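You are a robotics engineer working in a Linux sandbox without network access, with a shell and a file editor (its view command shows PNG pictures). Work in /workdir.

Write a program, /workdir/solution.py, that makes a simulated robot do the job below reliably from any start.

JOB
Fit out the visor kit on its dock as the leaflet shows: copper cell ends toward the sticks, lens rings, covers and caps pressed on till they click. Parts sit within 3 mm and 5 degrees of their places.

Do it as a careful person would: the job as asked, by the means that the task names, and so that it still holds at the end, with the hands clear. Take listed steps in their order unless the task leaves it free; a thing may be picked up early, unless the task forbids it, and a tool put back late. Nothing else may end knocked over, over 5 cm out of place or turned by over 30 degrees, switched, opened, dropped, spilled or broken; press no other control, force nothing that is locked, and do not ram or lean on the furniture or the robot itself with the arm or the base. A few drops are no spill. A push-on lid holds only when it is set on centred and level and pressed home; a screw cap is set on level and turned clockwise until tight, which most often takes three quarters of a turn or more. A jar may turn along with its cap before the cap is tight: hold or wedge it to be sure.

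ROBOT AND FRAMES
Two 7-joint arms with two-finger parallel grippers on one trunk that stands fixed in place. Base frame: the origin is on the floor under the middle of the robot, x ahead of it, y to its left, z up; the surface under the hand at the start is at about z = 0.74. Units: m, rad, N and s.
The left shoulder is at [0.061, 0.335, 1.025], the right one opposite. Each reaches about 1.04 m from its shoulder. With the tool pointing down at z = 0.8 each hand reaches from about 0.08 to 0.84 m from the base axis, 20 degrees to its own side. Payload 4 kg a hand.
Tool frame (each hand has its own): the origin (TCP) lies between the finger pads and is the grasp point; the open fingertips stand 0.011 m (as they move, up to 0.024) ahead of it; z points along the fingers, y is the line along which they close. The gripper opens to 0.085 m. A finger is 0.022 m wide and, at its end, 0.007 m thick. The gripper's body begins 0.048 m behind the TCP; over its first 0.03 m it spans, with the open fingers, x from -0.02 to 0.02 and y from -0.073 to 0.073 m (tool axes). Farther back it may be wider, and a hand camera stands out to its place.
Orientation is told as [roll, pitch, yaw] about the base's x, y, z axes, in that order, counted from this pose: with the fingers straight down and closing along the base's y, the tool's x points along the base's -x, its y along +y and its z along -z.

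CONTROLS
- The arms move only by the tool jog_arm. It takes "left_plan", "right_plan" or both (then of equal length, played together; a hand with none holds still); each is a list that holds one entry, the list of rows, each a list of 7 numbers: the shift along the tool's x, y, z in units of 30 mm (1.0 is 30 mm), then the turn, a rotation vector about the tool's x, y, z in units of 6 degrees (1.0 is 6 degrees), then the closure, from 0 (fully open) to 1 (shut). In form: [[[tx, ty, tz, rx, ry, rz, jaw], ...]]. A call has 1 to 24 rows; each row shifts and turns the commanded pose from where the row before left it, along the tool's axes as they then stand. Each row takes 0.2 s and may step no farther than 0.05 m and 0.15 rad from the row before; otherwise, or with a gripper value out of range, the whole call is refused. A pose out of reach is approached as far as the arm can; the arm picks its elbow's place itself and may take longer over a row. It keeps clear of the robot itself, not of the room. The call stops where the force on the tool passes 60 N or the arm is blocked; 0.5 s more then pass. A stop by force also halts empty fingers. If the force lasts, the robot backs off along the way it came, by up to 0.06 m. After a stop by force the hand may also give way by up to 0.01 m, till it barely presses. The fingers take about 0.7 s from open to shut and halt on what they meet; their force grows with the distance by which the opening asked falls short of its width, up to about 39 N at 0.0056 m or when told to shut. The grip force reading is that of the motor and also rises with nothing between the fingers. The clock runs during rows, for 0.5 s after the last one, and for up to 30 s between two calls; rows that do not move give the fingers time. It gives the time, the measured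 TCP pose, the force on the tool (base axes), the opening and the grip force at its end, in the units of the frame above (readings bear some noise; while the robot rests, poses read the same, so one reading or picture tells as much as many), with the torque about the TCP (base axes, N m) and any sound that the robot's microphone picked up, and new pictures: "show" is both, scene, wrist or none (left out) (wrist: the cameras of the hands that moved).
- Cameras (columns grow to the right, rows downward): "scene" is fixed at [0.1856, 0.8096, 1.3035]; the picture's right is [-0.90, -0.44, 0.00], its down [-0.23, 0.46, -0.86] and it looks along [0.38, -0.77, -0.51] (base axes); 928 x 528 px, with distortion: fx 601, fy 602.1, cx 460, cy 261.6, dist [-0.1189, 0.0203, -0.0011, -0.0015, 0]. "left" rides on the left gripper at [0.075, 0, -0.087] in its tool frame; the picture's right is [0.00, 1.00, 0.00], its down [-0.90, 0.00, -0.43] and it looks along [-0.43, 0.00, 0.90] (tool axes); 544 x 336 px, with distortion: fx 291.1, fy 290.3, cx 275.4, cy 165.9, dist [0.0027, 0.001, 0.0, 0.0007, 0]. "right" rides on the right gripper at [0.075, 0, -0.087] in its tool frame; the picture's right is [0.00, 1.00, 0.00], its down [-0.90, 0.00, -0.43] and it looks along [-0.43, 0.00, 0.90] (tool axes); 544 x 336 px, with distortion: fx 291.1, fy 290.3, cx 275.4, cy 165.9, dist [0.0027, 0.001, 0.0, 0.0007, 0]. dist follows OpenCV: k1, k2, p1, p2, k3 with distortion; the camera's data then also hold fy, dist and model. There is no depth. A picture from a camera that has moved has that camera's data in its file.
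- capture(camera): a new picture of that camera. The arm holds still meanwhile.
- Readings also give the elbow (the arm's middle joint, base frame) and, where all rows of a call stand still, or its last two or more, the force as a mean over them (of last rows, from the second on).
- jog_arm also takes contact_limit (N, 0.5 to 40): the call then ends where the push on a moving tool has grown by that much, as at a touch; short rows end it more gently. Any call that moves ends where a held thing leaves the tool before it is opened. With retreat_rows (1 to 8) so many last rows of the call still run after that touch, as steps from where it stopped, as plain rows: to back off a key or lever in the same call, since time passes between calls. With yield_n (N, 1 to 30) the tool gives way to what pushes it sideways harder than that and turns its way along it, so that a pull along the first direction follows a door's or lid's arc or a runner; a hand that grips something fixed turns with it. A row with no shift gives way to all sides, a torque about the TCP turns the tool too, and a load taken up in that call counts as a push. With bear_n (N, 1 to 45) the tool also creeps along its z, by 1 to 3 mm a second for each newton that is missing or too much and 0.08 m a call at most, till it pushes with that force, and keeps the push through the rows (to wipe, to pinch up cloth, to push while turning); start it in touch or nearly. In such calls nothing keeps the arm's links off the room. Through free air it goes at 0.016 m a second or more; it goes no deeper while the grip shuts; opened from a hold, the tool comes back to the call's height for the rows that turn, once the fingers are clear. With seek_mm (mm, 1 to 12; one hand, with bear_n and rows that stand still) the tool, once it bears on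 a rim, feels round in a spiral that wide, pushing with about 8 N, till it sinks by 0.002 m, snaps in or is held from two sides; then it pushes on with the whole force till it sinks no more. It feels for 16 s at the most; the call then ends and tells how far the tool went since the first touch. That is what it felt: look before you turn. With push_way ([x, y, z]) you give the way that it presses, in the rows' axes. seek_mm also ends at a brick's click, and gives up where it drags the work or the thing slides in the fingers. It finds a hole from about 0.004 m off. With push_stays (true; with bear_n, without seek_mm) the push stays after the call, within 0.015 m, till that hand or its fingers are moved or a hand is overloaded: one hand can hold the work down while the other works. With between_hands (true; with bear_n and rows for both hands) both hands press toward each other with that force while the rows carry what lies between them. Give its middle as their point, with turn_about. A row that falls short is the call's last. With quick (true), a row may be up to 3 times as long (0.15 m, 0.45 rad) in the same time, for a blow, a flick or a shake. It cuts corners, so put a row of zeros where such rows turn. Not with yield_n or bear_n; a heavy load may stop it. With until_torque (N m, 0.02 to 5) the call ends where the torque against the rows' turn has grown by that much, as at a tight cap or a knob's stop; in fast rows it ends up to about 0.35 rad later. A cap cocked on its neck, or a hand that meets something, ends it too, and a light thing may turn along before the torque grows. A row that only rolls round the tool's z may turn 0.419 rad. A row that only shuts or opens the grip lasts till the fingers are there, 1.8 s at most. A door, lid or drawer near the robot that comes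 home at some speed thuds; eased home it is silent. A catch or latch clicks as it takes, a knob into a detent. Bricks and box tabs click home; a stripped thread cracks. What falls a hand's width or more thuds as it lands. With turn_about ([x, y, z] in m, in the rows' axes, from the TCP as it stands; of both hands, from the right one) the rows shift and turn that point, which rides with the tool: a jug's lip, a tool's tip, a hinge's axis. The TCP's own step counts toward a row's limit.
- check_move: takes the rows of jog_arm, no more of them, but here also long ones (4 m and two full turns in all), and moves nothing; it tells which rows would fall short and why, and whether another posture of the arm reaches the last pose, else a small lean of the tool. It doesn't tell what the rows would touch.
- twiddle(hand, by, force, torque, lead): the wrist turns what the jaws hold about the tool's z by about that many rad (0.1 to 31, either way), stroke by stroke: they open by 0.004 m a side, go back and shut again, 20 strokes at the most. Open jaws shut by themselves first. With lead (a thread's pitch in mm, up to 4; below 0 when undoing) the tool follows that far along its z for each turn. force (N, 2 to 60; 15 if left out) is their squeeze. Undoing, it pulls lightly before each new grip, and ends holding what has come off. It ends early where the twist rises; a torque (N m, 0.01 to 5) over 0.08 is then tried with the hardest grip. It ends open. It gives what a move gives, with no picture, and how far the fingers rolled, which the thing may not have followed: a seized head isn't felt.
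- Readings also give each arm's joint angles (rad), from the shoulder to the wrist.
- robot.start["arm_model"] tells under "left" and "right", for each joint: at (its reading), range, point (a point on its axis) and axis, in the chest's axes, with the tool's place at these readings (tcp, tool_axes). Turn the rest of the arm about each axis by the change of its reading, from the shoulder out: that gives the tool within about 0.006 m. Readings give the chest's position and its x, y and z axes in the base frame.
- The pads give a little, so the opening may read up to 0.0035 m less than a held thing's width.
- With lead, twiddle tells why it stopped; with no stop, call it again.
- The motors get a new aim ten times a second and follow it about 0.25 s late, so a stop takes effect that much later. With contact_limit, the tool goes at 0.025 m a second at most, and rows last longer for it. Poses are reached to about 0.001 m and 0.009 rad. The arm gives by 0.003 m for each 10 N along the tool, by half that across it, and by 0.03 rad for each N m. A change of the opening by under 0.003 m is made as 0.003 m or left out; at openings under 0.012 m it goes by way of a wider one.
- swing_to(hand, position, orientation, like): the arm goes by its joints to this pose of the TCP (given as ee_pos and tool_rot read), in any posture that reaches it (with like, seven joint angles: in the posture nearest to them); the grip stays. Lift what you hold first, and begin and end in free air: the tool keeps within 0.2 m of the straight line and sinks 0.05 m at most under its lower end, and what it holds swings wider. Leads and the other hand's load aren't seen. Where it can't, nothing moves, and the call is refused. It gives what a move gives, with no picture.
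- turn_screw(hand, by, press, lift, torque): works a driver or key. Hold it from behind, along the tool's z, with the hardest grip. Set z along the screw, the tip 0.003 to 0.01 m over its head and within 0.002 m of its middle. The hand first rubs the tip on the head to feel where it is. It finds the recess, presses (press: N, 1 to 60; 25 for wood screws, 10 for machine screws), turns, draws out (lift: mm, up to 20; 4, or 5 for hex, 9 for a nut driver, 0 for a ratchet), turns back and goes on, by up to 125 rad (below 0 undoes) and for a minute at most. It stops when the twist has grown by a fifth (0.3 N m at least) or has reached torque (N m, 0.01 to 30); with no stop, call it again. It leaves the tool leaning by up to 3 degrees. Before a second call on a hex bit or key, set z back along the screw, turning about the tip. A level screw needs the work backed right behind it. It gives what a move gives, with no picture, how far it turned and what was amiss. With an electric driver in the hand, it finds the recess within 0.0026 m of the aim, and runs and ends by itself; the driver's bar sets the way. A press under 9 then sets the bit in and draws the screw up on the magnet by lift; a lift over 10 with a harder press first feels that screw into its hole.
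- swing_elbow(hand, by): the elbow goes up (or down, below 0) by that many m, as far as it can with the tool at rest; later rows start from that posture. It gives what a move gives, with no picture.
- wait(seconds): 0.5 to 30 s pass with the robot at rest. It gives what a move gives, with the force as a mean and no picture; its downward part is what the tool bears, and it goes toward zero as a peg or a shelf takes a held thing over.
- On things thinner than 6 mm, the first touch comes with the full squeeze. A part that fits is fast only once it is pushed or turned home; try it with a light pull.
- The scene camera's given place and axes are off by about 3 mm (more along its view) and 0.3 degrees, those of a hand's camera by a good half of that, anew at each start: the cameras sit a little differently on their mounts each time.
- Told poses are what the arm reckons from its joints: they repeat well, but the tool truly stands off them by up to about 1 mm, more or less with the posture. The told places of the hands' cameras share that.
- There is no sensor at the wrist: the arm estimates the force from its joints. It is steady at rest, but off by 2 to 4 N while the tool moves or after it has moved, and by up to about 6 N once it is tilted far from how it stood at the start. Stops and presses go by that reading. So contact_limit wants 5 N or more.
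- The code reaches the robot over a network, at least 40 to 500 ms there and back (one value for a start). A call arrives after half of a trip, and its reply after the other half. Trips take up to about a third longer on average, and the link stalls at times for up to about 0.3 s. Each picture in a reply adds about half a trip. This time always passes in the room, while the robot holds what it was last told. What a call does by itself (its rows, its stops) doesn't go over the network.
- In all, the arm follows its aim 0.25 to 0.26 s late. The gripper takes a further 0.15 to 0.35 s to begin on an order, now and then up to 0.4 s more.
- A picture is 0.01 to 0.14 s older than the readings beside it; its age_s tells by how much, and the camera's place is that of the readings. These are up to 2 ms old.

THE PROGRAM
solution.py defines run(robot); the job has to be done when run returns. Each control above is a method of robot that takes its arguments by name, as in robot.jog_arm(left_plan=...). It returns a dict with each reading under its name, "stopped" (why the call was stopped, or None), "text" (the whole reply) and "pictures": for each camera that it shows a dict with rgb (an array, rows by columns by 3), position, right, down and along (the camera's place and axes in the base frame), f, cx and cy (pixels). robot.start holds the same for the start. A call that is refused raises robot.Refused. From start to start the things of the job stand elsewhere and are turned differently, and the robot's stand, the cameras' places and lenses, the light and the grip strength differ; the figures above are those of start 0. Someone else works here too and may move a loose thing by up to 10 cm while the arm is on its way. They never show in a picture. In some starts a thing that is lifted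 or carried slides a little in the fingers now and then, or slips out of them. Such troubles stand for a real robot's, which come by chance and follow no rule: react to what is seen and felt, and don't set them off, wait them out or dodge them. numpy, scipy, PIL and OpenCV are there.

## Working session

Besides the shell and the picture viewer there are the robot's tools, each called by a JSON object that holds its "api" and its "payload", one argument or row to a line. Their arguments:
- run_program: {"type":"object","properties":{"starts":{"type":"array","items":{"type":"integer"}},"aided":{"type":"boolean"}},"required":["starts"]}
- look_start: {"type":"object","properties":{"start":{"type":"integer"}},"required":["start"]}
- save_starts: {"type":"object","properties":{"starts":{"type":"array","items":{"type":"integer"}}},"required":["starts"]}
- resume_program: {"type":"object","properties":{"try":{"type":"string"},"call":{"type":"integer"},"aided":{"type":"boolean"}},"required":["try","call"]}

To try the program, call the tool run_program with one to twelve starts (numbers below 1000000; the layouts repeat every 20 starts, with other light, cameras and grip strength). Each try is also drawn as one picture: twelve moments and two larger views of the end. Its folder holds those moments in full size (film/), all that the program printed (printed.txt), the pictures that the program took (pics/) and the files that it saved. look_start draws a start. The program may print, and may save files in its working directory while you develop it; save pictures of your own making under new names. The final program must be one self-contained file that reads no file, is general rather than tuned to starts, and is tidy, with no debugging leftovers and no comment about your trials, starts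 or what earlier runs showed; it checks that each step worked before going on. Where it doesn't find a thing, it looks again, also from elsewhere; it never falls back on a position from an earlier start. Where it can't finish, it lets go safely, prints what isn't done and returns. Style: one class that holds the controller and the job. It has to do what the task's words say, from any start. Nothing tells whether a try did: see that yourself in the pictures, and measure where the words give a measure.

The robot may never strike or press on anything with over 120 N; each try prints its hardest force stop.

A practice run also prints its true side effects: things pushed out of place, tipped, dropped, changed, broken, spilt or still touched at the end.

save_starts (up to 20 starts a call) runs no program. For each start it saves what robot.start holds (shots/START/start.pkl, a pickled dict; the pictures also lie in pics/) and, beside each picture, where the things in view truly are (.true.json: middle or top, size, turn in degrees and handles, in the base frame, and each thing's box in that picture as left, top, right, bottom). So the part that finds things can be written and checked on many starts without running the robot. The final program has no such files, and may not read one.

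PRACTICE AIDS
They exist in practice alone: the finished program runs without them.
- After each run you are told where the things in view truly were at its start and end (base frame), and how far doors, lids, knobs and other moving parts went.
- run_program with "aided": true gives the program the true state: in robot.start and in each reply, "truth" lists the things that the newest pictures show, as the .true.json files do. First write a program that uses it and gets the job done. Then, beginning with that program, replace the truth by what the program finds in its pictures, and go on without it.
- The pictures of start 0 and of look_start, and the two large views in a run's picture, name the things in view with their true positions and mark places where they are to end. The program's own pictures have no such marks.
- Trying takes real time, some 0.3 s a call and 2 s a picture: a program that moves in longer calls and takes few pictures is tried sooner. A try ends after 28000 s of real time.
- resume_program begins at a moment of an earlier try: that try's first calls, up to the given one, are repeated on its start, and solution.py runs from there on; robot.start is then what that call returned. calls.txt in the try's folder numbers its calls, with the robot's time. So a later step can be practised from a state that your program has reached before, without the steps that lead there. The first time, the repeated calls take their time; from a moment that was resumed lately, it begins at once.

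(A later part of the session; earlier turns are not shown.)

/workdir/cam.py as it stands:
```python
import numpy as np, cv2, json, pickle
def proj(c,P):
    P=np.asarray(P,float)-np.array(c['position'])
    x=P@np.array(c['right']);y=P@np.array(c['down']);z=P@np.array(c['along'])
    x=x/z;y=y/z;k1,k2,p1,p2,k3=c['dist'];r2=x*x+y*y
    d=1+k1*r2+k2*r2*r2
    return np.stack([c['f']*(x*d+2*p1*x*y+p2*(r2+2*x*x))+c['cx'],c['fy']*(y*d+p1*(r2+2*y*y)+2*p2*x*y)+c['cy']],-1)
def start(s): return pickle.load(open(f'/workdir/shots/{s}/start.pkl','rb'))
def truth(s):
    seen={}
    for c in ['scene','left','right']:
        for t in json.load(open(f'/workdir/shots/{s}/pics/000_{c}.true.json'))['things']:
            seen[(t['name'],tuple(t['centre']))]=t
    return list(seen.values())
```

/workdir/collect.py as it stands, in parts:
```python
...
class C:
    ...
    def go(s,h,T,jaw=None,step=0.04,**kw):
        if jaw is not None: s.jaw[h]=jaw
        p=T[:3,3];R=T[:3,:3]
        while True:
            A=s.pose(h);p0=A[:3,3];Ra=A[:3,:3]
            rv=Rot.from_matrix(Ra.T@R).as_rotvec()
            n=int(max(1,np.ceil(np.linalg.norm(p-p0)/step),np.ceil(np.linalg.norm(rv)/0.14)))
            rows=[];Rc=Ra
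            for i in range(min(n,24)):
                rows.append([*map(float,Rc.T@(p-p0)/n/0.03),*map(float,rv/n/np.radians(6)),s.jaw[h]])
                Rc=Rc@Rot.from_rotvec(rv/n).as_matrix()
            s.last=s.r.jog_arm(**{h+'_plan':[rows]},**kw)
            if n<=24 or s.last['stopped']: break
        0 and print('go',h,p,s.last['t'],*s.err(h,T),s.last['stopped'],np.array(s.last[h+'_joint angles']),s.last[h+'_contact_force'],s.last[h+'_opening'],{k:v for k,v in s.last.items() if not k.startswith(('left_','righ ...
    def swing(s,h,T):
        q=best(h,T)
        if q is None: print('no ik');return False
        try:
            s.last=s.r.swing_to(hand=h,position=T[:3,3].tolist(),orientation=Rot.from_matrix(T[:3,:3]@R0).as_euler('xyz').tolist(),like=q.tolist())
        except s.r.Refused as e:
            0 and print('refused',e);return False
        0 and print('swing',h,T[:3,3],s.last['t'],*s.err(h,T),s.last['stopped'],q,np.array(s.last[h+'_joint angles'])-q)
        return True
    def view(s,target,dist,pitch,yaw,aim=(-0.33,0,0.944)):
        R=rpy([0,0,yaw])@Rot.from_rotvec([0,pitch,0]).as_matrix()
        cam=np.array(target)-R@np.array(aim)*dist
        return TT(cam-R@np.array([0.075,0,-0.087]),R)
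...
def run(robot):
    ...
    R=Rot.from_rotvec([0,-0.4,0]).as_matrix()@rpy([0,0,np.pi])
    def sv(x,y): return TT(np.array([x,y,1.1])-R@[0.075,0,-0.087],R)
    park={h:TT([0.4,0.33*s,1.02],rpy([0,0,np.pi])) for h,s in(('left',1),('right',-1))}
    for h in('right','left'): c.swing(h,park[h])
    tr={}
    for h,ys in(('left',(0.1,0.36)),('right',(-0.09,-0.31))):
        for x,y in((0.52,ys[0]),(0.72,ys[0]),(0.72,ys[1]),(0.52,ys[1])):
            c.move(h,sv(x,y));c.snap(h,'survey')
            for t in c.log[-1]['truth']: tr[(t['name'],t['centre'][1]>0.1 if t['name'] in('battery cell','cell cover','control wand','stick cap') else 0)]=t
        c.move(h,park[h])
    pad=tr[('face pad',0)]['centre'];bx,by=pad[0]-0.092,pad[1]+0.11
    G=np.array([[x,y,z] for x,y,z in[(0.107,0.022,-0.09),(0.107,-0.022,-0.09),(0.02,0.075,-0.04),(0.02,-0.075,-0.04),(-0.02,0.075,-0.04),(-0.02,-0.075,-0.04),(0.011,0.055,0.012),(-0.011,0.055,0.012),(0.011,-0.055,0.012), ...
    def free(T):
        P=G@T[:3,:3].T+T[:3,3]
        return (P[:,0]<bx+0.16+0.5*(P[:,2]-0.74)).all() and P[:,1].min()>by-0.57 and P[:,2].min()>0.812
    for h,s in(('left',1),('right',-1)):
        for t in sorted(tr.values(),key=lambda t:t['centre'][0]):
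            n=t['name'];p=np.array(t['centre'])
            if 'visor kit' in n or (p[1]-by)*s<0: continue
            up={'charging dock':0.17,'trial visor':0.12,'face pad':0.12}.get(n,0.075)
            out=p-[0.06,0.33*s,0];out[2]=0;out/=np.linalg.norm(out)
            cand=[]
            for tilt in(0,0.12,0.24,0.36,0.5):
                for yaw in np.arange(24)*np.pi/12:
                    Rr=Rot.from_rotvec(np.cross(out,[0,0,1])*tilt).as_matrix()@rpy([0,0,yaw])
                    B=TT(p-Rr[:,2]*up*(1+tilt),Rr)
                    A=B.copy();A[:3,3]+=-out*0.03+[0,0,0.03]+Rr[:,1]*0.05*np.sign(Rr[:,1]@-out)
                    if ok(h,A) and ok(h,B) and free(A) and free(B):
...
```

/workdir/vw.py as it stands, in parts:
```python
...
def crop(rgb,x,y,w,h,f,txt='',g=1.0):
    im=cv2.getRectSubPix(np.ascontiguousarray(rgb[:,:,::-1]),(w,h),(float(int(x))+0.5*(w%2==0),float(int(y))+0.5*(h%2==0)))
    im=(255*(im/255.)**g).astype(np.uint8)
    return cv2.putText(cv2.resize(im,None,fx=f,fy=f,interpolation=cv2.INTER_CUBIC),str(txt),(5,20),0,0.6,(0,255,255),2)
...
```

View /workdir/v/a.png

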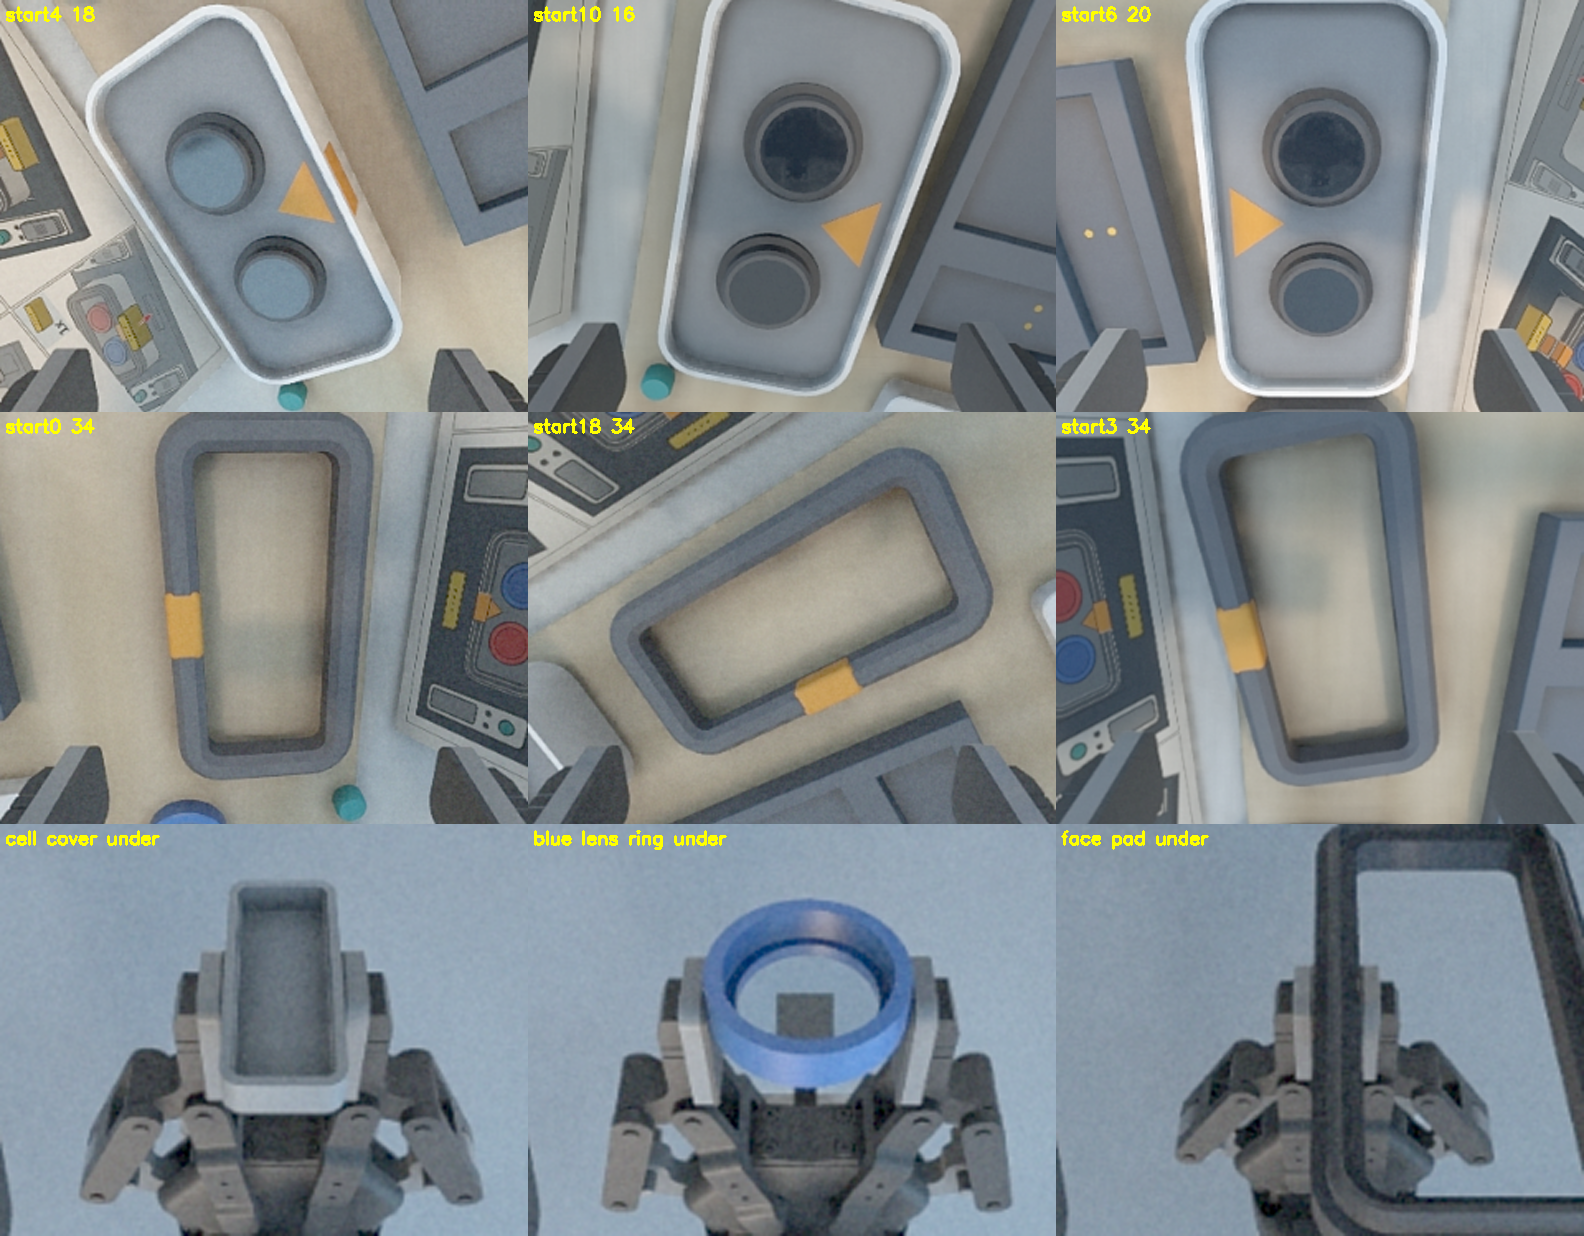

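```bash
mkdir -p /workdir/src; cd /workdir/src; cat > a_head.py <<'EOF'
"""Fits out the visor kit on its dock.

Every part has a small solid model. The models are found in the hand cameras' pictures, fitted
to the edges seen there, and used to plan grips that touch nothing else.
"""
from types import SimpleNamespace as Record

import cv2
import numpy as np
from scipy.spatial.transform import Rotation

MM = 0.001
UP = np.array([0.0, 0.0, 1.0])
EOF
cat > b_models.py <<'EOF'

# A model is a list of upright prisms, in mm from the middle of the part's foot:
# (role, colour, x, y, half width, half length, corner radius, bottom, top, chamfer).
SOLID, POCKET, MARK = 1, -1, 0
PRISMS = {
    "dock": [(SOLID, "dark", 0, 0, 165, 78, 0, 0, 24, 0),
             (POCKET, "dark", 0, 21, 90, 48, 0, 12, 24, 0),
             (POCKET, "dark", 0, -54, 37, 12, 0, 12, 24, 0),
             *[(POCKET, "dark", x, 0, 22, 67, 0, 12, 24, 0) for x in (-130, 130)],
             *[(MARK, "gold", x + d, y, 2.5, 2.5, 2.5, 12, 12, 0) for d in (-6, 6)
               for x, y in ((0, 21), (0, -54), (-130, 0), (130, 0))]],
    "visor": [(SOLID, "white", 0, 0, 88, 46, 18, 0, 50, 0),
              (POCKET, "grey", 0, 0, 84, 42, 14, 42, 50, 0),
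              (MARK, "orange", 0, -33, 5, 4, 0, 42, 42, 0),
              *[(SOLID, "dark", x, 0, 23, 23, 23, 42, 46, 0) for x in (-32, 32)],
              *[(SOLID, "dark", x, 0, 20, 20, 20, 46, 57, 0) for x in (-32, 32)]],
    "pad": [(SOLID, "dark", 0, 0, 88, 46, 18, 7, 26, 3),
            (SOLID, "dark", 0, 0, 83, 41, 13, 0, 7, 0),
            (POCKET, "dark", 0, 0, 73, 31, 4, 0, 26, 3),
            (MARK, "orange", 0, -38.5, 15, 4, 0, 26, 26, 0)],
    "wand": [(SOLID, "white", 0, 0, 20, 65, 8, 0, 20, 1),
             (SOLID, "dark", 0, -29, 11, 29, 3, 20, 27, 0),
             (POCKET, "dark", 0, -29, 8, 26, 0, 10, 27, 0),
             (MARK, "dark", 0, 43, 9, 9, 9, 20, 20, 0),
             *[(MARK, "dark", x, 18, 4, 4, 4, 20, 20, 0) for x in (-9, 9)],
             (SOLID, "grey", 0, 43, 3.3, 3.3, 3.3, 20, 31, 0)],
    "cell": [(SOLID, "green", 0, 0, 7, 7, 7, 0, 34, 0),
             (SOLID, "orange", 0, 0, 7, 7, 7, 34, 49, 0)],
    "cover": [(SOLID, "grey", 0, 0, 14, 32, 5, 0, 12, 1)],
    "cap": [(SOLID, "teal", 0, 0, 8.7, 8.7, 8.7, 0, 14, 1),
            (POCKET, "teal", 0, 0, 3.6, 3.6, 3.6, 0, 10, 0)],
    "ring": [(SOLID, "red", 0, 0, 24.5, 24.5, 24.5, 0, 14, 1),
             (POCKET, "glass", 0, 0, 17, 17, 17, 0, 14, 0)],
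    "pack": [(SOLID, "yellow", 0, 0, 35, 10, 3, 0, 48, 1),
             *[(MARK, "dark", x, 0, 1.6, 1.6, 1.6, 48, 48, 0) for x in (-15, -5, 5, 15)]],
}
EOF
cat > c_geo.py <<'EOF'


def unit(v):
    return v / np.maximum(np.linalg.norm(v, axis=-1, keepdims=True), 1e-12)


def turn(vector):
    return Rotation.from_rotvec(vector).as_matrix()


def turn_vector(matrix):
    return Rotation.from_matrix(matrix[:3, :3]).as_rotvec()


def frame(position=(0, 0, 0), axes=np.eye(3)):
    pose = np.eye(4)
    pose[:3, :3], pose[:3, 3] = axes[:3, :3], position
    return pose


def inverse(pose):
    return frame(-pose[:3, 3] @ pose[:3, :3], pose.T)


def carry(pose, points):
    return points @ pose[:3, :3].T + pose[:3, 3]


def outline(half_x, half_y, radius, spacing):
    """Evenly spaced points of a rounded rectangle, and their outward normals."""
    angles = np.radians(np.repeat(np.arange(4) * 90, 16) + np.tile(np.linspace(0, 90, 16), 4))
    normals = np.c_[np.cos(angles), np.sin(angles)]
    corners = np.repeat([(1, 1), (-1, 1), (-1, -1), (1, -1)], 16, axis=0)
    points = corners * (half_x - radius, half_y - radius) + radius * normals
    path = np.c_[points, normals][[*range(64), 0]]
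    length = np.r_[0, np.cumsum(np.linalg.norm(np.diff(path[:, :2], axis=0), axis=1) + 1e-12)]
    count = 4 * max(2, round(length[-1] / spacing / 4))
    at = (np.arange(count) + 0.5) * length[-1] / count
    even = np.stack([np.interp(at, length, column) for column in path.T], axis=1)
    return even[:, :2], unit(even[:, 2:]), points, angles


def prism_distances(prisms, points):
    """Signed distance of points to each prism's solid, or for a pocket to its hollow."""
    role, x, y, half_x, half_y, radius, low, high, chamfer = prisms.T
    dx = np.abs(points[..., :1] - x) - half_x + radius
    dy = np.abs(points[..., 1:2] - y) - half_y + radius
    side = np.hypot(np.maximum(dx, 0), np.maximum(dy, 0)) + np.minimum(np.maximum(dx, dy), 0) - radius
    end = np.abs(points[..., 2:] - (low + high) / 2) - (high - low) / 2
    box = np.hypot(np.maximum(side, 0), np.maximum(end, 0)) + np.minimum(np.maximum(side, end), 0)
    return np.where(role == SOLID, np.maximum(box, (side + end + chamfer) * 0.707), box)


def model_distance(model, points):
    """Signed distance of points, given in the model's frame, to its surface."""
    each = prism_distances(model.body, points)
    distance = each[..., 0]
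    for k in range(1, len(model.body)):
        solid = model.body[k, 0] == SOLID
        distance = np.minimum(distance, each[..., k]) if solid else np.maximum(distance, -each[..., k])
    return distance


def build_model(rows):
    """A model's body, and its edges: point, tangent, the two faces' normals, sharp or not."""
    prisms = np.array([(row[0], *(np.array(row[2:]) * MM)) for row in rows])
    spacing = np.clip(prisms[0, 3:5].sum() / 22, 1.5 * MM, 5 * MM)
    body = prisms[prisms[:, 0] != MARK].copy()
    for pocket in body:
        if pocket[0] == POCKET:
            pocket[7] += 4 * MM * (pocket[6] > 0 or pocket[7] >= prisms[0, 7])
            pocket[6] -= 4 * MM * (pocket[6] <= 0)
    model = Record(prisms=prisms, body=body, colours=[row[1] for row in rows])
    edges = []
    for index, (role, x, y, half_x, half_y, radius, low, high, chamfer) in enumerate(prisms):
        loops = [(0, high, 90, 0), (0, low, 0, -90 * role)]
        if role == MARK:
            loops = [(0, high, 90, 90)]
        elif chamfer:
            loops = [(chamfer, high, 90, 45), (0, high - chamfer, 45, 0)]
            loops += [(0, low + chamfer, 0, -45), (chamfer, low, -45, -90)] if role == SOLID else [(0, low, 0, -90)]
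        for inset, z, *slopes in loops:
            grow = -inset * role
            flat, out, _, _ = outline(half_x + grow, half_y + grow, max(radius + grow, 0), spacing)
            ones = np.ones((len(flat), 1))
            faces = [np.c_[out * role * np.cos(s), ones * np.sin(s)] for s in np.radians(slopes)]
            edges.append(np.c_[flat + (x, y), ones * z, -out[:, 1], out[:, 0], ones * 0, *faces,
                               ones * (chamfer == 0), ones * index, out, ones * (z > (low + high) / 2 - 1e-9), ones*inset/max(chamfer,1e-9), ones*(chamfer>0 and inset==0)])
        if role == SOLID:
            _, _, flat, angles = outline(half_x, half_y, radius, spacing)
            ones = np.ones((len(flat), 1))
            limits = angles[::16].repeat(16)
            turned = [np.clip(angles + d, limits, limits + np.pi / 2) for d in np.radians([-3, 3])]
            faces = [np.c_[np.cos(a), np.sin(a), ones * 0] for a in turned]
            for z in np.arange(low + chamfer + spacing / 2, high - chamfer, spacing):
                edges.append(np.c_[flat + (x, y), ones * z, ones * UP, *faces, ones * 0, ones*index, np.cos(angles), np.sin(angles), ones*0.5, ones*0, ones*0])
    edges = np.vstack(edges)
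    model.edges = edges[np.abs(model_distance(model, edges[:, :3])) < 2.3 * MM]
    return model


def finger_boxes(opening):
    """The gripper as boxes in the tool frame: (low corner, high corner)."""
    y = opening / 2
    tip = np.sqrt(0.0575 ** 2 - (y - 0.0057) ** 2) - 0.033
    half = [((-0.011, y, tip - 0.0375), (0.011, y + 0.0065, tip)),
            ((-0.0075, y, tip - 0.045), (0.0075, y + 0.013, tip - 0.006)),
            ((-0.0135, y, tip - 0.045), (0.0135, y + 0.022, tip - 0.033)),
            ((-0.0135, y, tip - 0.07), (0.0135, y + 0.032, tip - 0.041))]
    mirrored = [((lo[0], -hi[1], lo[2]), (hi[0], -lo[1], hi[2])) for lo, hi in half]
    return np.array(half + mirrored)


def project(view, points):
    """Pixel places of points of the base frame."""
    local = (points - view.pose[:3, 3]) @ view.pose[:3, :3]
    x, y = np.moveaxis(local[..., :2] / np.maximum(local[..., 2:], 0.01), -1, 0)
    k1, k2, p1, p2 = view.dist[:4]
    r2 = x * x + y * y
    radial = 1 + k1 * np.minimum(r2, 2) + k2 * np.minimum(r2, 2) ** 2
    return np.stack([x * radial + 2 * p1 * x * y + p2 * (r2 + 2 * x * x),
                     y * radial + p1 * (r2 + 2 * y * y) + 2 * p2 * x * y], axis=-1) * view.focal + view.centre


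def sample(image, pixels):
    grid = pixels.astype(np.float32)
    return cv2.remap(image, grid[..., 0], grid[..., 1], cv2.INTER_LINEAR, borderMode=cv2.BORDER_REPLICATE)


def in_sight(view, points, bodies, margin=2 * MM):
    """Which points are in the picture, and hidden neither by the fingers nor by (model, pose) bodies."""
    pixels = project(view, points)
    seen = ((pixels > 4) & (pixels < np.array(view.image.shape[1::-1]) - 5)).all(axis=-1)
    eye = view.pose[:3, 3]
    if view.fingers is not None:
        to_tool = inverse(view.tool)
        start = carry(to_tool, eye)
        rays = (carry(to_tool, points) - start)[:, None, None]
        hits = (view.fingers + np.array([[-margin], [margin]]) - start) / np.where(rays == 0, 1e-9, rays)
        enter, leave = hits.min(axis=2).max(axis=2), hits.max(axis=2).min(axis=2)
        seen &= ~((enter < leave) & (enter < 1)).any(axis=1)
    steps = np.geomspace(2 * MM, 0.085, 18)[:, None]
    for model, pose in bodies:
        if seen.any():
            rays = points[seen, None] + unit(eye - points[seen])[:, None] * steps
            seen[seen] = model_distance(model, carry(inverse(pose), rays)).min(axis=1) > -0.25 * MM
    return seen


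def visible_edges(view, model, pose, bodies=()):
    """The model's edge points that should show in the view."""
    edges = model.edges
    to_eye = carry(inverse(pose), view.pose[:3, 3]) - edges[:, :3]
    first, second = ((edges[:, k:k + 3] * to_eye).sum(axis=1) > 0 for k in (6, 9))
    edges = edges[(first != second) | (first & (edges[:, 12] > 0))]
    return edges[in_sight(view, carry(pose, edges[:, :3]), [(model, pose), *bodies])]


def find_edges(view, points, tangents, reach):
    """Looks across each projected edge: its pixel normal, the offset of the edge seen, its strength."""
    pixels = project(view, points)
    along = unit(project(view, points + 0.2 * MM * tangents) - pixels)
    across = along[:, ::-1] * (1, -1)
    offsets = np.arange(-2 * np.ceil(reach) - 3, 2 * np.ceil(reach) + 4) / 2
    line = pixels[:, None] + offsets[:, None] * across[:, None]
    profile = sum(sample(view.image, line + k * along[:, None]) for k in (-1.2, 0, 1.2)) / 3
    slope = np.linalg.norm(profile[:, 2:] - profile[:, :-2], axis=-1)
    before, here, after = slope[:, :-2], slope[:, 1:-1], slope[:, 2:]
    merit = np.sqrt(here) * ((here >= before) & (here > after)) * np.exp(-(offsets[2:-2] / reach) ** 2)
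    best = np.arange(len(points)), merit.argmax(axis=1)
    shift = (after[best] - before[best]) / np.maximum(2 * here[best] - before[best] - after[best], 1e-6) / 4
    strength = np.clip(here[best] / view.noise / 4 - 0.5, 0, 1) * (merit[best] > 0)
    return across, offsets[2:-2][best[1]] + np.clip(shift, -0.25, 0.25), strength


def edge_rows(view, pose, edges, reach, pivot):
    """How each edge's pixel offset answers to a shift and a turn about the pivot, the offsets, their weights."""
    points = carry(pose, edges[:, :3])
    across, offset, strength = find_edges(view, points, edges[:, 3:6] @ pose[:3, :3].T, reach)
    moved = project(view, points[:, None] + 0.1 * MM * np.eye(3)) - project(view, points)[:, None]
    by_shift = np.einsum("nkj,nj->nk", moved, across) / (0.1 * MM)
    return np.c_[by_shift, np.cross(points - pivot, by_shift)], offset, strength


def fit_pose(model, pose, views, spread, reaches=(6, 4, 3, 2, 1.5, 1.5), bodies=(), prior=None):
    """Moves the model onto the edges seen. spread: how far it may shift and turn along the base axes.

    Returns the pose and the share of its edges that were found."""
    prior = pose if prior is None else prior
    middle = np.array([0, 0, model.prisms[0, 7] / 2])
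    stiffness = np.diag(1 / np.array(spread, float) ** 2)
    share = 0.0
    for count, reach in enumerate(reaches):
        if count % 2 == 0:
            shown = [(view, visible_edges(view, model, pose, bodies)) for view in views]
        pivot = carry(pose, middle)
        rows = [edge_rows(view, pose, edges, reach, pivot) for view, edges in shown if len(edges)]
        if not rows:
            return pose, 0.0
        jacobian, offset, strength = (np.concatenate(column) for column in zip(*rows))
        back = np.r_[carry(prior, middle) - pivot, turn_vector(prior[:3, :3] @ pose[:3, :3].T)]
        step = np.zeros(6)
        for scale in (reach, reach / 2, reach / 3):
            weight = strength / (1 + ((offset - jacobian @ step) / scale) ** 2) ** 2 / max(scale, 1) ** 2
            step = np.linalg.solve(jacobian.T * weight @ jacobian + stiffness,
                                   jacobian.T @ (weight * offset) + stiffness @ back)
        pose = frame(pivot + step[:3], turn(step[3:])) @ frame(-pivot) @ pose
        share = np.mean(strength * (np.abs(offset - jacobian @ step) < 0.9))
    return pose, share


CAMERA_IN_TOOL = frame((0.075, 0, -0.0872), np.array([[0, 1, 0], [-0.9027, 0, -0.4302], [-0.4302, 0, 0.9027]]).T)


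def make_view(picture, opening=None):
    """A picture with its camera; a hand's camera also with the tool's pose and the fingers."""
    raw = picture["rgb"].astype(np.float32)
    image = cv2.GaussianBlur(raw, (0, 0), 0.7)
    axes = Rotation.from_matrix(np.array([picture[k] for k in ("right", "down", "along")]).T).as_matrix()
    pose = frame(picture["position"], axes)
    return Record(image=image, pose=pose, tool=pose @ inverse(CAMERA_IN_TOOL),
                  noise=0.6 * np.median(np.linalg.norm(np.diff(image, axis=1), axis=-1)),
                  focal=np.array([picture["f"], picture.get("fy", picture["f"])]),
                  centre=np.array([picture["cx"], picture["cy"]]), dist=picture.get("dist", np.zeros(5)),
                  fingers=None if opening is None else finger_boxes(opening))
EOF
cd /workdir; cat > lib.py <<'EOF'
import pickle,glob,numpy as np,cv2,sys,time,os
from vw import grid
np.set_printoptions(precision=2,suppress=True,linewidth=200)
for _f in sorted(glob.glob('/workdir/src/[a-f]_*.py')): exec(compile(open(_f).read(),_f,'exec'))
KIND={'charging dock':'dock','trial visor':'visor','face pad':'pad','control wand':'wand','battery cell':'cell','cell cover':'cover','stick cap':'cap','red lens ring':'ring','blue lens ring':'ring','power pack':'pack'}
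def logs(): return [(f.split('/')[-2],pickle.load(open(f,'rb'))) for f in sorted(glob.glob('/workdir/runs/00[78]*/log.pkl'))]
def V(e): return make_view(e['pic'],e['state'][e['hand']+'_opening'])
def tpose(t):
    k=KIND[t['name']];R=turn([0,0,np.radians(t['yaw'])])
    if k=='cell': R=R@turn([-np.pi/2,0,0]);h=0.025
    else: h=t['size'][2]/2
    return frame(np.array(t['centre'])-R[:,2]*h,R)
def draw(view,items,half=None,out=500,g=0.6,txt='',bodies=()):
    P=np.vstack([project(view,carry(p,m.edges[:,:3])) for m,p in items[:1]])
    c=(P.min(0)+P.max(0))/2;half=half or (P.max(0)-P.min(0)).max()/2+10;f=out/2/half
    M=np.array([[f,0,out/2-f*c[0]],[0,f,out/2-f*c[1]]])
    im=cv2.warpAffine(view.image[:,:,::-1].copy(),M,(out,out),flags=cv2.INTER_CUBIC)
    im=(255*(np.clip(im,0,255)/255)**g).astype(np.uint8)
    for m,p in items:
        E=visible_edges(view,m,p,bodies)
        if not len(E): continue
        for u in project(view,carry(p,E[:,:3]))*f+M[:,2]: cv2.circle(im,(int(u[0]*16),int(u[1]*16)),16,(0,0,255),-1,cv2.LINE_AA,4)
    return cv2.putText(im,str(txt),(5,18),0,0.55,(0,255,255),2)
EOF
cat > dims.py <<'EOF'
from lib import *
kind=sys.argv[1]
def cases(kind):
    out=[]
    for nm,L in logs():
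        for i in range(9,len(L),2):
            if KIND[L[i]['tag']]!=kind: continue
            ts=[[t for t in L[j]['truth'] if t['name']==L[i]['tag']] for j in (i,i+1)]
            if not ts[0] or not ts[1]: continue
            vs=[V(L[i]),V(L[i+1])]
            t=min(ts[1],key=lambda t:np.linalg.norm(np.array(t['centre'])-vs[1].tool[:3,3]))
            if t not in ts[0] or t['tilt']>0: continue
            for e in L[1:9]:
                if e['hand']==L[i]['hand'] and t in e['truth'] and kind in('dock','visor','pad','wand'): vs.append(V(e))
            out.append([nm,vs,tpose(t),tpose(t)])
    return out
CS=cases(kind);print(len(CS))
rows=[list(r) for r in PRISMS[kind]]
m=build_model(rows)
for c in CS: c[2],sh=fit_pose(m,c[2],c[1],[.003,.003,.003,.01,.01,.03])
names=['x','y','hx','hy','r','z0','z1','b']
for it in range(int(sys.argv[2])):
    m=build_model(rows);K=len(rows);H=np.eye(8*K)/1.0**2*8;g=np.zeros(8*K);res=[];per=[]
    reach=2.5 if it<3 else 1.5
    for c in CS:
        c[2],sh=fit_pose(m,c[2],c[1],[.003,.003,.003,.01,.01,.03],(2,1.5),prior=c[3]);A=[];B=[];r=[];w=[]
        for v in c[1]:
            E=visible_edges(v,m,c[2])
            if not len(E): continue
            J,o,s=edge_rows(v,c[2],E,reach,c[2][:3,3]);jl=J[:,:3]@c[2][:3,:3]*MM
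            n=E[:,14:16];jn=(jl[:,:2]*n).sum(1);top=E[:,16];idx=E[:,13].astype(int);role=m.prisms[idx,0];pr=m.prisms[idx]
            circ=(pr[:,3]==pr[:,5])&(pr[:,4]==pr[:,5])
            D=np.c_[jn*n[:,0],jn*n[:,1],np.where(circ,jn,jn*abs(n[:,0])),~circ*jn*abs(n[:,1]),~circ*jn*(1-abs(n).sum(1)),jl[:,2]*(top==0),jl[:,2]*(top==1),-jn*role*E[:,17]+jl[:,2]*E[:,18]*(1-2*top)]
            D[idx==0,:2]=0;D[pr[:,6]==0,5]=0;D[pr[:,5]==0,4]=0
            F=np.zeros((len(E),K,8));F[np.arange(len(E)),idx]=D
            A.append(J);B.append(F.reshape(len(E),-1));r.append(o);w.append(s/(1+(o/(reach/2))**2)**2);per.append(np.c_[idx,top,o,s])
        A,B,r,w=map(np.concatenate,(A,B,r,w));Ha=A.T*w@A+np.diag(1/np.array([.002,.002,.002,.005,.005,.03])**2);X=A.T*w@B
        back=np.r_[c[3][:3,3]-c[2][:3,3],0,0,0]/.002**2
        H+=B.T*w@B-X.T@np.linalg.solve(Ha,X);g+=B.T@(w*r)-X.T@np.linalg.solve(Ha,A.T@(w*r)+back);res.append([sh,np.sqrt((w*r*r).sum()/w.sum())])
    d=np.linalg.solve(H,g).reshape(K,8)
    for k,r in enumerate(rows):
        circ=r[4]==r[6] and r[5]==r[6]
        for j in range(8): r[2+j]+=d[k,j]
        if circ: r[5]=r[6]=r[4]
        if r[0]==MARK: r[7]=r[8]
        if r[9]: r[9]=max(r[9],0.05)
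print('share,rms',np.mean(res,0),'min share',np.min(res,0)[0]);per=np.vstack(per)
for k,r in enumerate(rows): print(r[0],r[1],np.array(r[2:]),'found',[round(float(np.mean(per[q,3]*(abs(per[q,2])<.9))),2) if q.any() else None for q in [(per[:,0]==k)&(per[:,1]==t) for t in (0,.5,1)]])
e=np.array([(c[2][:3,3]-c[3][:3,3])*1000 for c in CS]);print('err mean',e.mean(0),'sd',e.std(0))
m=build_model(rows);CS.sort(key=lambda c:c[1][1].noise/c[1][1].image.mean())
grid([draw(c[1][j],[(m,c[2])],txt=c[0]) for c,j in zip(CS[:3],(1,0,1))],'v/a.png',3)
EOF
for k in wand dock visor pad cell cover cap ring pack; do echo == $k; python3 dims.py $k 8; cp v/a.png v/d_$k.png; done
```

```text
== wand
25
share,rms [0.69 0.38] min share 0.46670785546302795
1 white [ 0.    0.   19.77 64.77  8.2   0.   22.29  3.16] found [0.72, 0.7, 0.88]
1 dark [  0.11 -28.23  10.53  28.81   4.15  20.55  27.16   0.  ] found [0.88, 0.68, 0.39]
-1 dark [  0.06 -29.48   8.7   26.3    0.     7.36  25.11   0.  ] found [0.69, None, 0.58]
0 dark [ 0.19 41.93  8.76  8.76  8.76 19.99 19.99  0.  ] found [None, None, 0.89]
0 dark [-7.85 17.86  3.76  3.76  3.76 20.09 20.09  0.  ] found [None, None, 0.87]
0 dark [ 8.15 17.86  3.76  3.76  3.76 20.09 20.09  0.  ] found [None, None, 0.9]
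1 grey [ 0.15 41.96  2.83  2.83  2.83 21.82 29.87  0.  ] found [0.37, 0.77, 0.77]
err mean [0.39 0.05 0.52] sd [1.29 1.35 1.43]
== dock
10
share,rms [0.84 0.33] min share 0.6452010273933411
1 dark [  0.     0.   164.65  77.87   0.     0.    22.06   0.  ] found [0.86, 0.9, 0.84]
-1 dark [ 0.06 21.89 89.23 47.02  0.   10.81 21.64  0.  ] found [0.74, None, 0.9]
-1 dark [  0.19 -53.11  35.95  10.96   0.    11.19  21.93   0.  ] found [0.8, None, 0.9]
-1 dark [-129.99   -0.11   21.2    66.23    0.     11.87   21.91    0.  ] found [0.73, None, 0.88]
-1 dark [129.97  -0.1   21.14  66.08   0.    11.89  21.57   0.  ] found [0.76, None, 0.88]
0 gold [-5.85 21.96  1.91  1.91  1.91 12.73 12.73  0.  ] found [None, None, 0.84]
0 gold [ -5.83 -53.03   1.96   1.96   1.96  12.88  12.88   0.  ] found [None, None, 0.85]
0 gold [-135.93   -0.03    1.92    1.92    1.92   12.73   12.73    0.  ] found [None, None, 0.9]
0 gold [124.05   0.02   1.94   1.94   1.94  12.62  12.62   0.  ] found [None, None, 0.89]
0 gold [ 6.16 21.97  1.91  1.91  1.91 12.78 12.78  0.  ] found [None, None, 0.86]
0 gold [  6.12 -53.06   1.96   1.96   1.96  12.78  12.78   0.  ] found [None, None, 0.86]
0 gold [-123.93   -0.1     1.94    1.94    1.94   12.7    12.7     0.  ] found [None, None, 0.91]
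0 gold [135.99   0.02   1.94   1.94   1.94  12.54  12.54   0.  ] found [None, None, 0.94]
err mean [0.41 0.32 0.61] sd [1.46 1.6  1.23]
== visor
14
share,rms [0.64 0.41] min share 0.41481223702430725
1 white [ 0.    0.   87.98 45.96 22.18  0.   49.35  0.  ] found [0.66, 0.77, 0.79]
-1 grey [-0.1   0.   84.24 42.4  18.08 39.97 49.56  0.  ] found [0.47, None, 0.74]
0 orange [ -0.11 -32.78   5.33   3.26   0.    41.13  41.13   0.  ] found [None, None, 0.25]
1 dark [-31.91   1.84  23.49  23.49  23.49  40.56  44.15   0.  ] found [0.82, 0.74, 0.7]
1 dark [32.08  1.91 23.39 23.39 23.39 40.17 44.34  0.  ] found [0.79, 0.72, 0.69]
1 dark [-31.95   0.25  20.04  20.04  20.04  45.51  55.36   0.  ] found [0.42, 0.41, 0.41]
1 dark [31.81  0.11 20.1  20.1  20.1  45.62 55.39  0.  ] found [0.44, 0.44, 0.4]
err mean [ 0.66 -0.03  4.93] sd [1.37 1.47 1.15]
== pad
14
share,rms [0.79 0.32] min share 0.5831732749938965
1 dark [ 0.    0.   88.06 46.03 22.68  5.38 24.59  2.78] found [0.88, 0.95, 0.9]
1 dark [ 0.43 -0.46 82.86 41.73 13.72  0.    7.    0.  ] found [0.93, None, None]
-1 dark [ 0.23  0.17 73.23 31.22  5.13  0.   26.56  2.27] found [0.57, None, 0.81]
0 orange [ -0.19 -38.18  15.01   7.35   0.    25.74  25.74   0.  ] found [None, None, 0.86]
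err mean [-0.05  0.06 -0.83] sd [1.13 0.69 1.8 ]
== cell
21
share,rms [0.89 0.3 ] min share 0.5808627605438232
1 green [ 0.    0.    6.81  6.81  6.81  0.   32.72  0.  ] found [0.85, 0.93, 0.9]
1 orange [ 0.06  0.14  6.92  6.92  6.92 32.73 48.57  0.  ] found [0.9, 0.92, 0.78]
err mean [-0.16  0.11 -0.18] sd [1.2  1.13 1.98]
== cover
15
share,rms [0.76 0.32] min share 0.6425531506538391
1 grey [ 0.    0.   13.86 32.04  5.14  0.   11.25  0.34] found [0.77, 0.72, 0.75]
err mean [-0.2  -0.24 -0.49] sd [0.88 0.82 1.66]
== cap
23
share,rms [0.98 0.17] min share 0.8518518805503845
1 teal [ 0.    0.    9.44  9.44  9.44  0.   13.4   1.21] found [1.0, 0.99, 0.96]
-1 teal [ 0.   0.   3.6  3.6  3.6  0.  10.   0. ] found [None, None, None]
err mean [ 0.08 -0.   -0.32] sd [1.34 1.59 1.4 ]
== ring
21
share,rms [0.79 0.27] min share 0.37324440479278564
1 red [ 0.    0.   24.4  24.4  24.4   0.   15.59  1.41] found [0.79, 0.9, 0.91]
-1 glass [ 0.    0.   17.29 17.29 17.29  0.   15.18  0.  ] found [0.32, None, 0.91]
err mean [-0.41 -0.06 -1.4 ] sd [1.33 1.31 2.13]
== pack
11
share,rms [0.89 0.25] min share 0.8579327464103699
1 yellow [ 0.    0.   34.87 10.    4.2   0.   48.33  2.18] found [0.94, 0.96, 0.95]
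0 dark [-15.34   0.14   2.     2.     2.    47.82  47.82   0.  ] found [None, None, 0.3]
0 dark [-3.96  0.04  1.28  1.28  1.28 47.78 47.78  0.  ] found [None, None, 1.0]
0 dark [ 4.03  0.05  1.26  1.26  1.26 47.85 47.85  0.  ] found [None, None, 1.0]
0 dark [15.17  0.04  1.74  1.74  1.74 47.8  47.8   0.  ] found [None, None, 0.36]
err mean [-0.44 -0.4   0.48] sd [1.04 1.08 1.53]
```

```bash
cd /workdir; python3 -c "
import cv2,numpy as np
cv2.imwrite('v/a.png',np.vstack([cv2.imread(f'v/d_{k}.png') for k in ('wand','visor','pad')]))"
```

```text
(no output)
```

View /workdir/v/a.png

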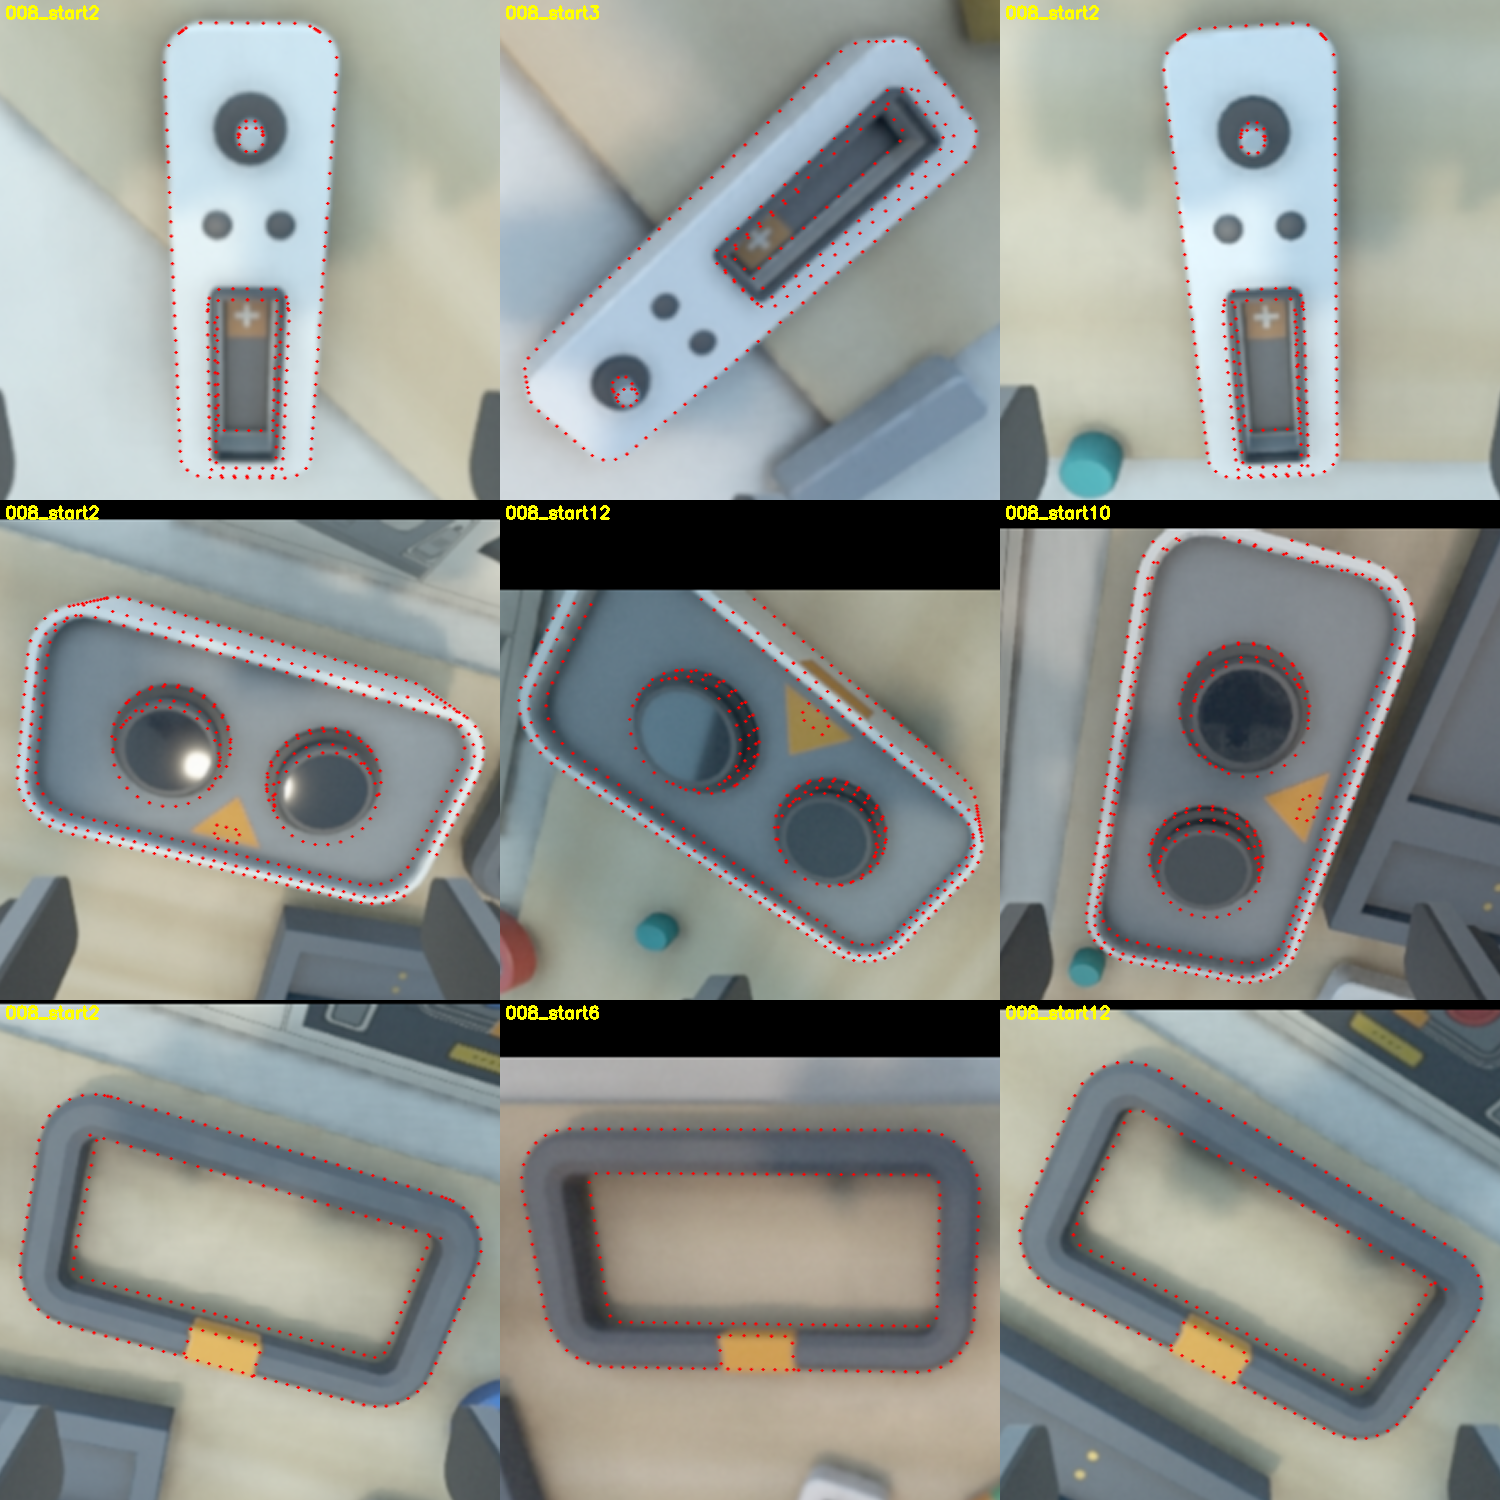

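```bash
cd /workdir; cat > t.py <<'EOF'
from lib import *
from vw import crop
ims=[]
LL=logs()
for nm,L in LL[2:5]:
    A=np.median([e['pic']['rgb'] for e in L[1:] if e['hand']=='left'],axis=0).astype(np.uint8)
    print(nm,sorted(set(e['state']['left_opening'] for e in L[1:])),sorted(set(e['state']['right_opening'] for e in L[1:])))
    v=V(L[1]);im=crop(A,110,270,170,136,4,nm,0.5)
    b=finger_boxes(0.0853)[4]
    for x in b[:,0]:
        for y in b[:,1]:
            for z in b[:,2]:
                u=(project(v,carry(v.tool,np.array([x,y,z])))-[110-84,270-67]+0.5)*4-0.5
                cv2.circle(im,(int(u[0]),int(u[1])),3,(0,0,255),-1)
    ims.append(im)
ims.append(crop(LL[2][1][4]['pic']['rgb'],440,270,170,136,4,'',0.5))
grid(ims,'v/a.png',2)
EOF
python3 t.py
```

```text
008_start0 [0.0853] [0.0853]
008_start1 [0.0852] [0.0852]
008_start10 [0.0851] [0.0851]
```

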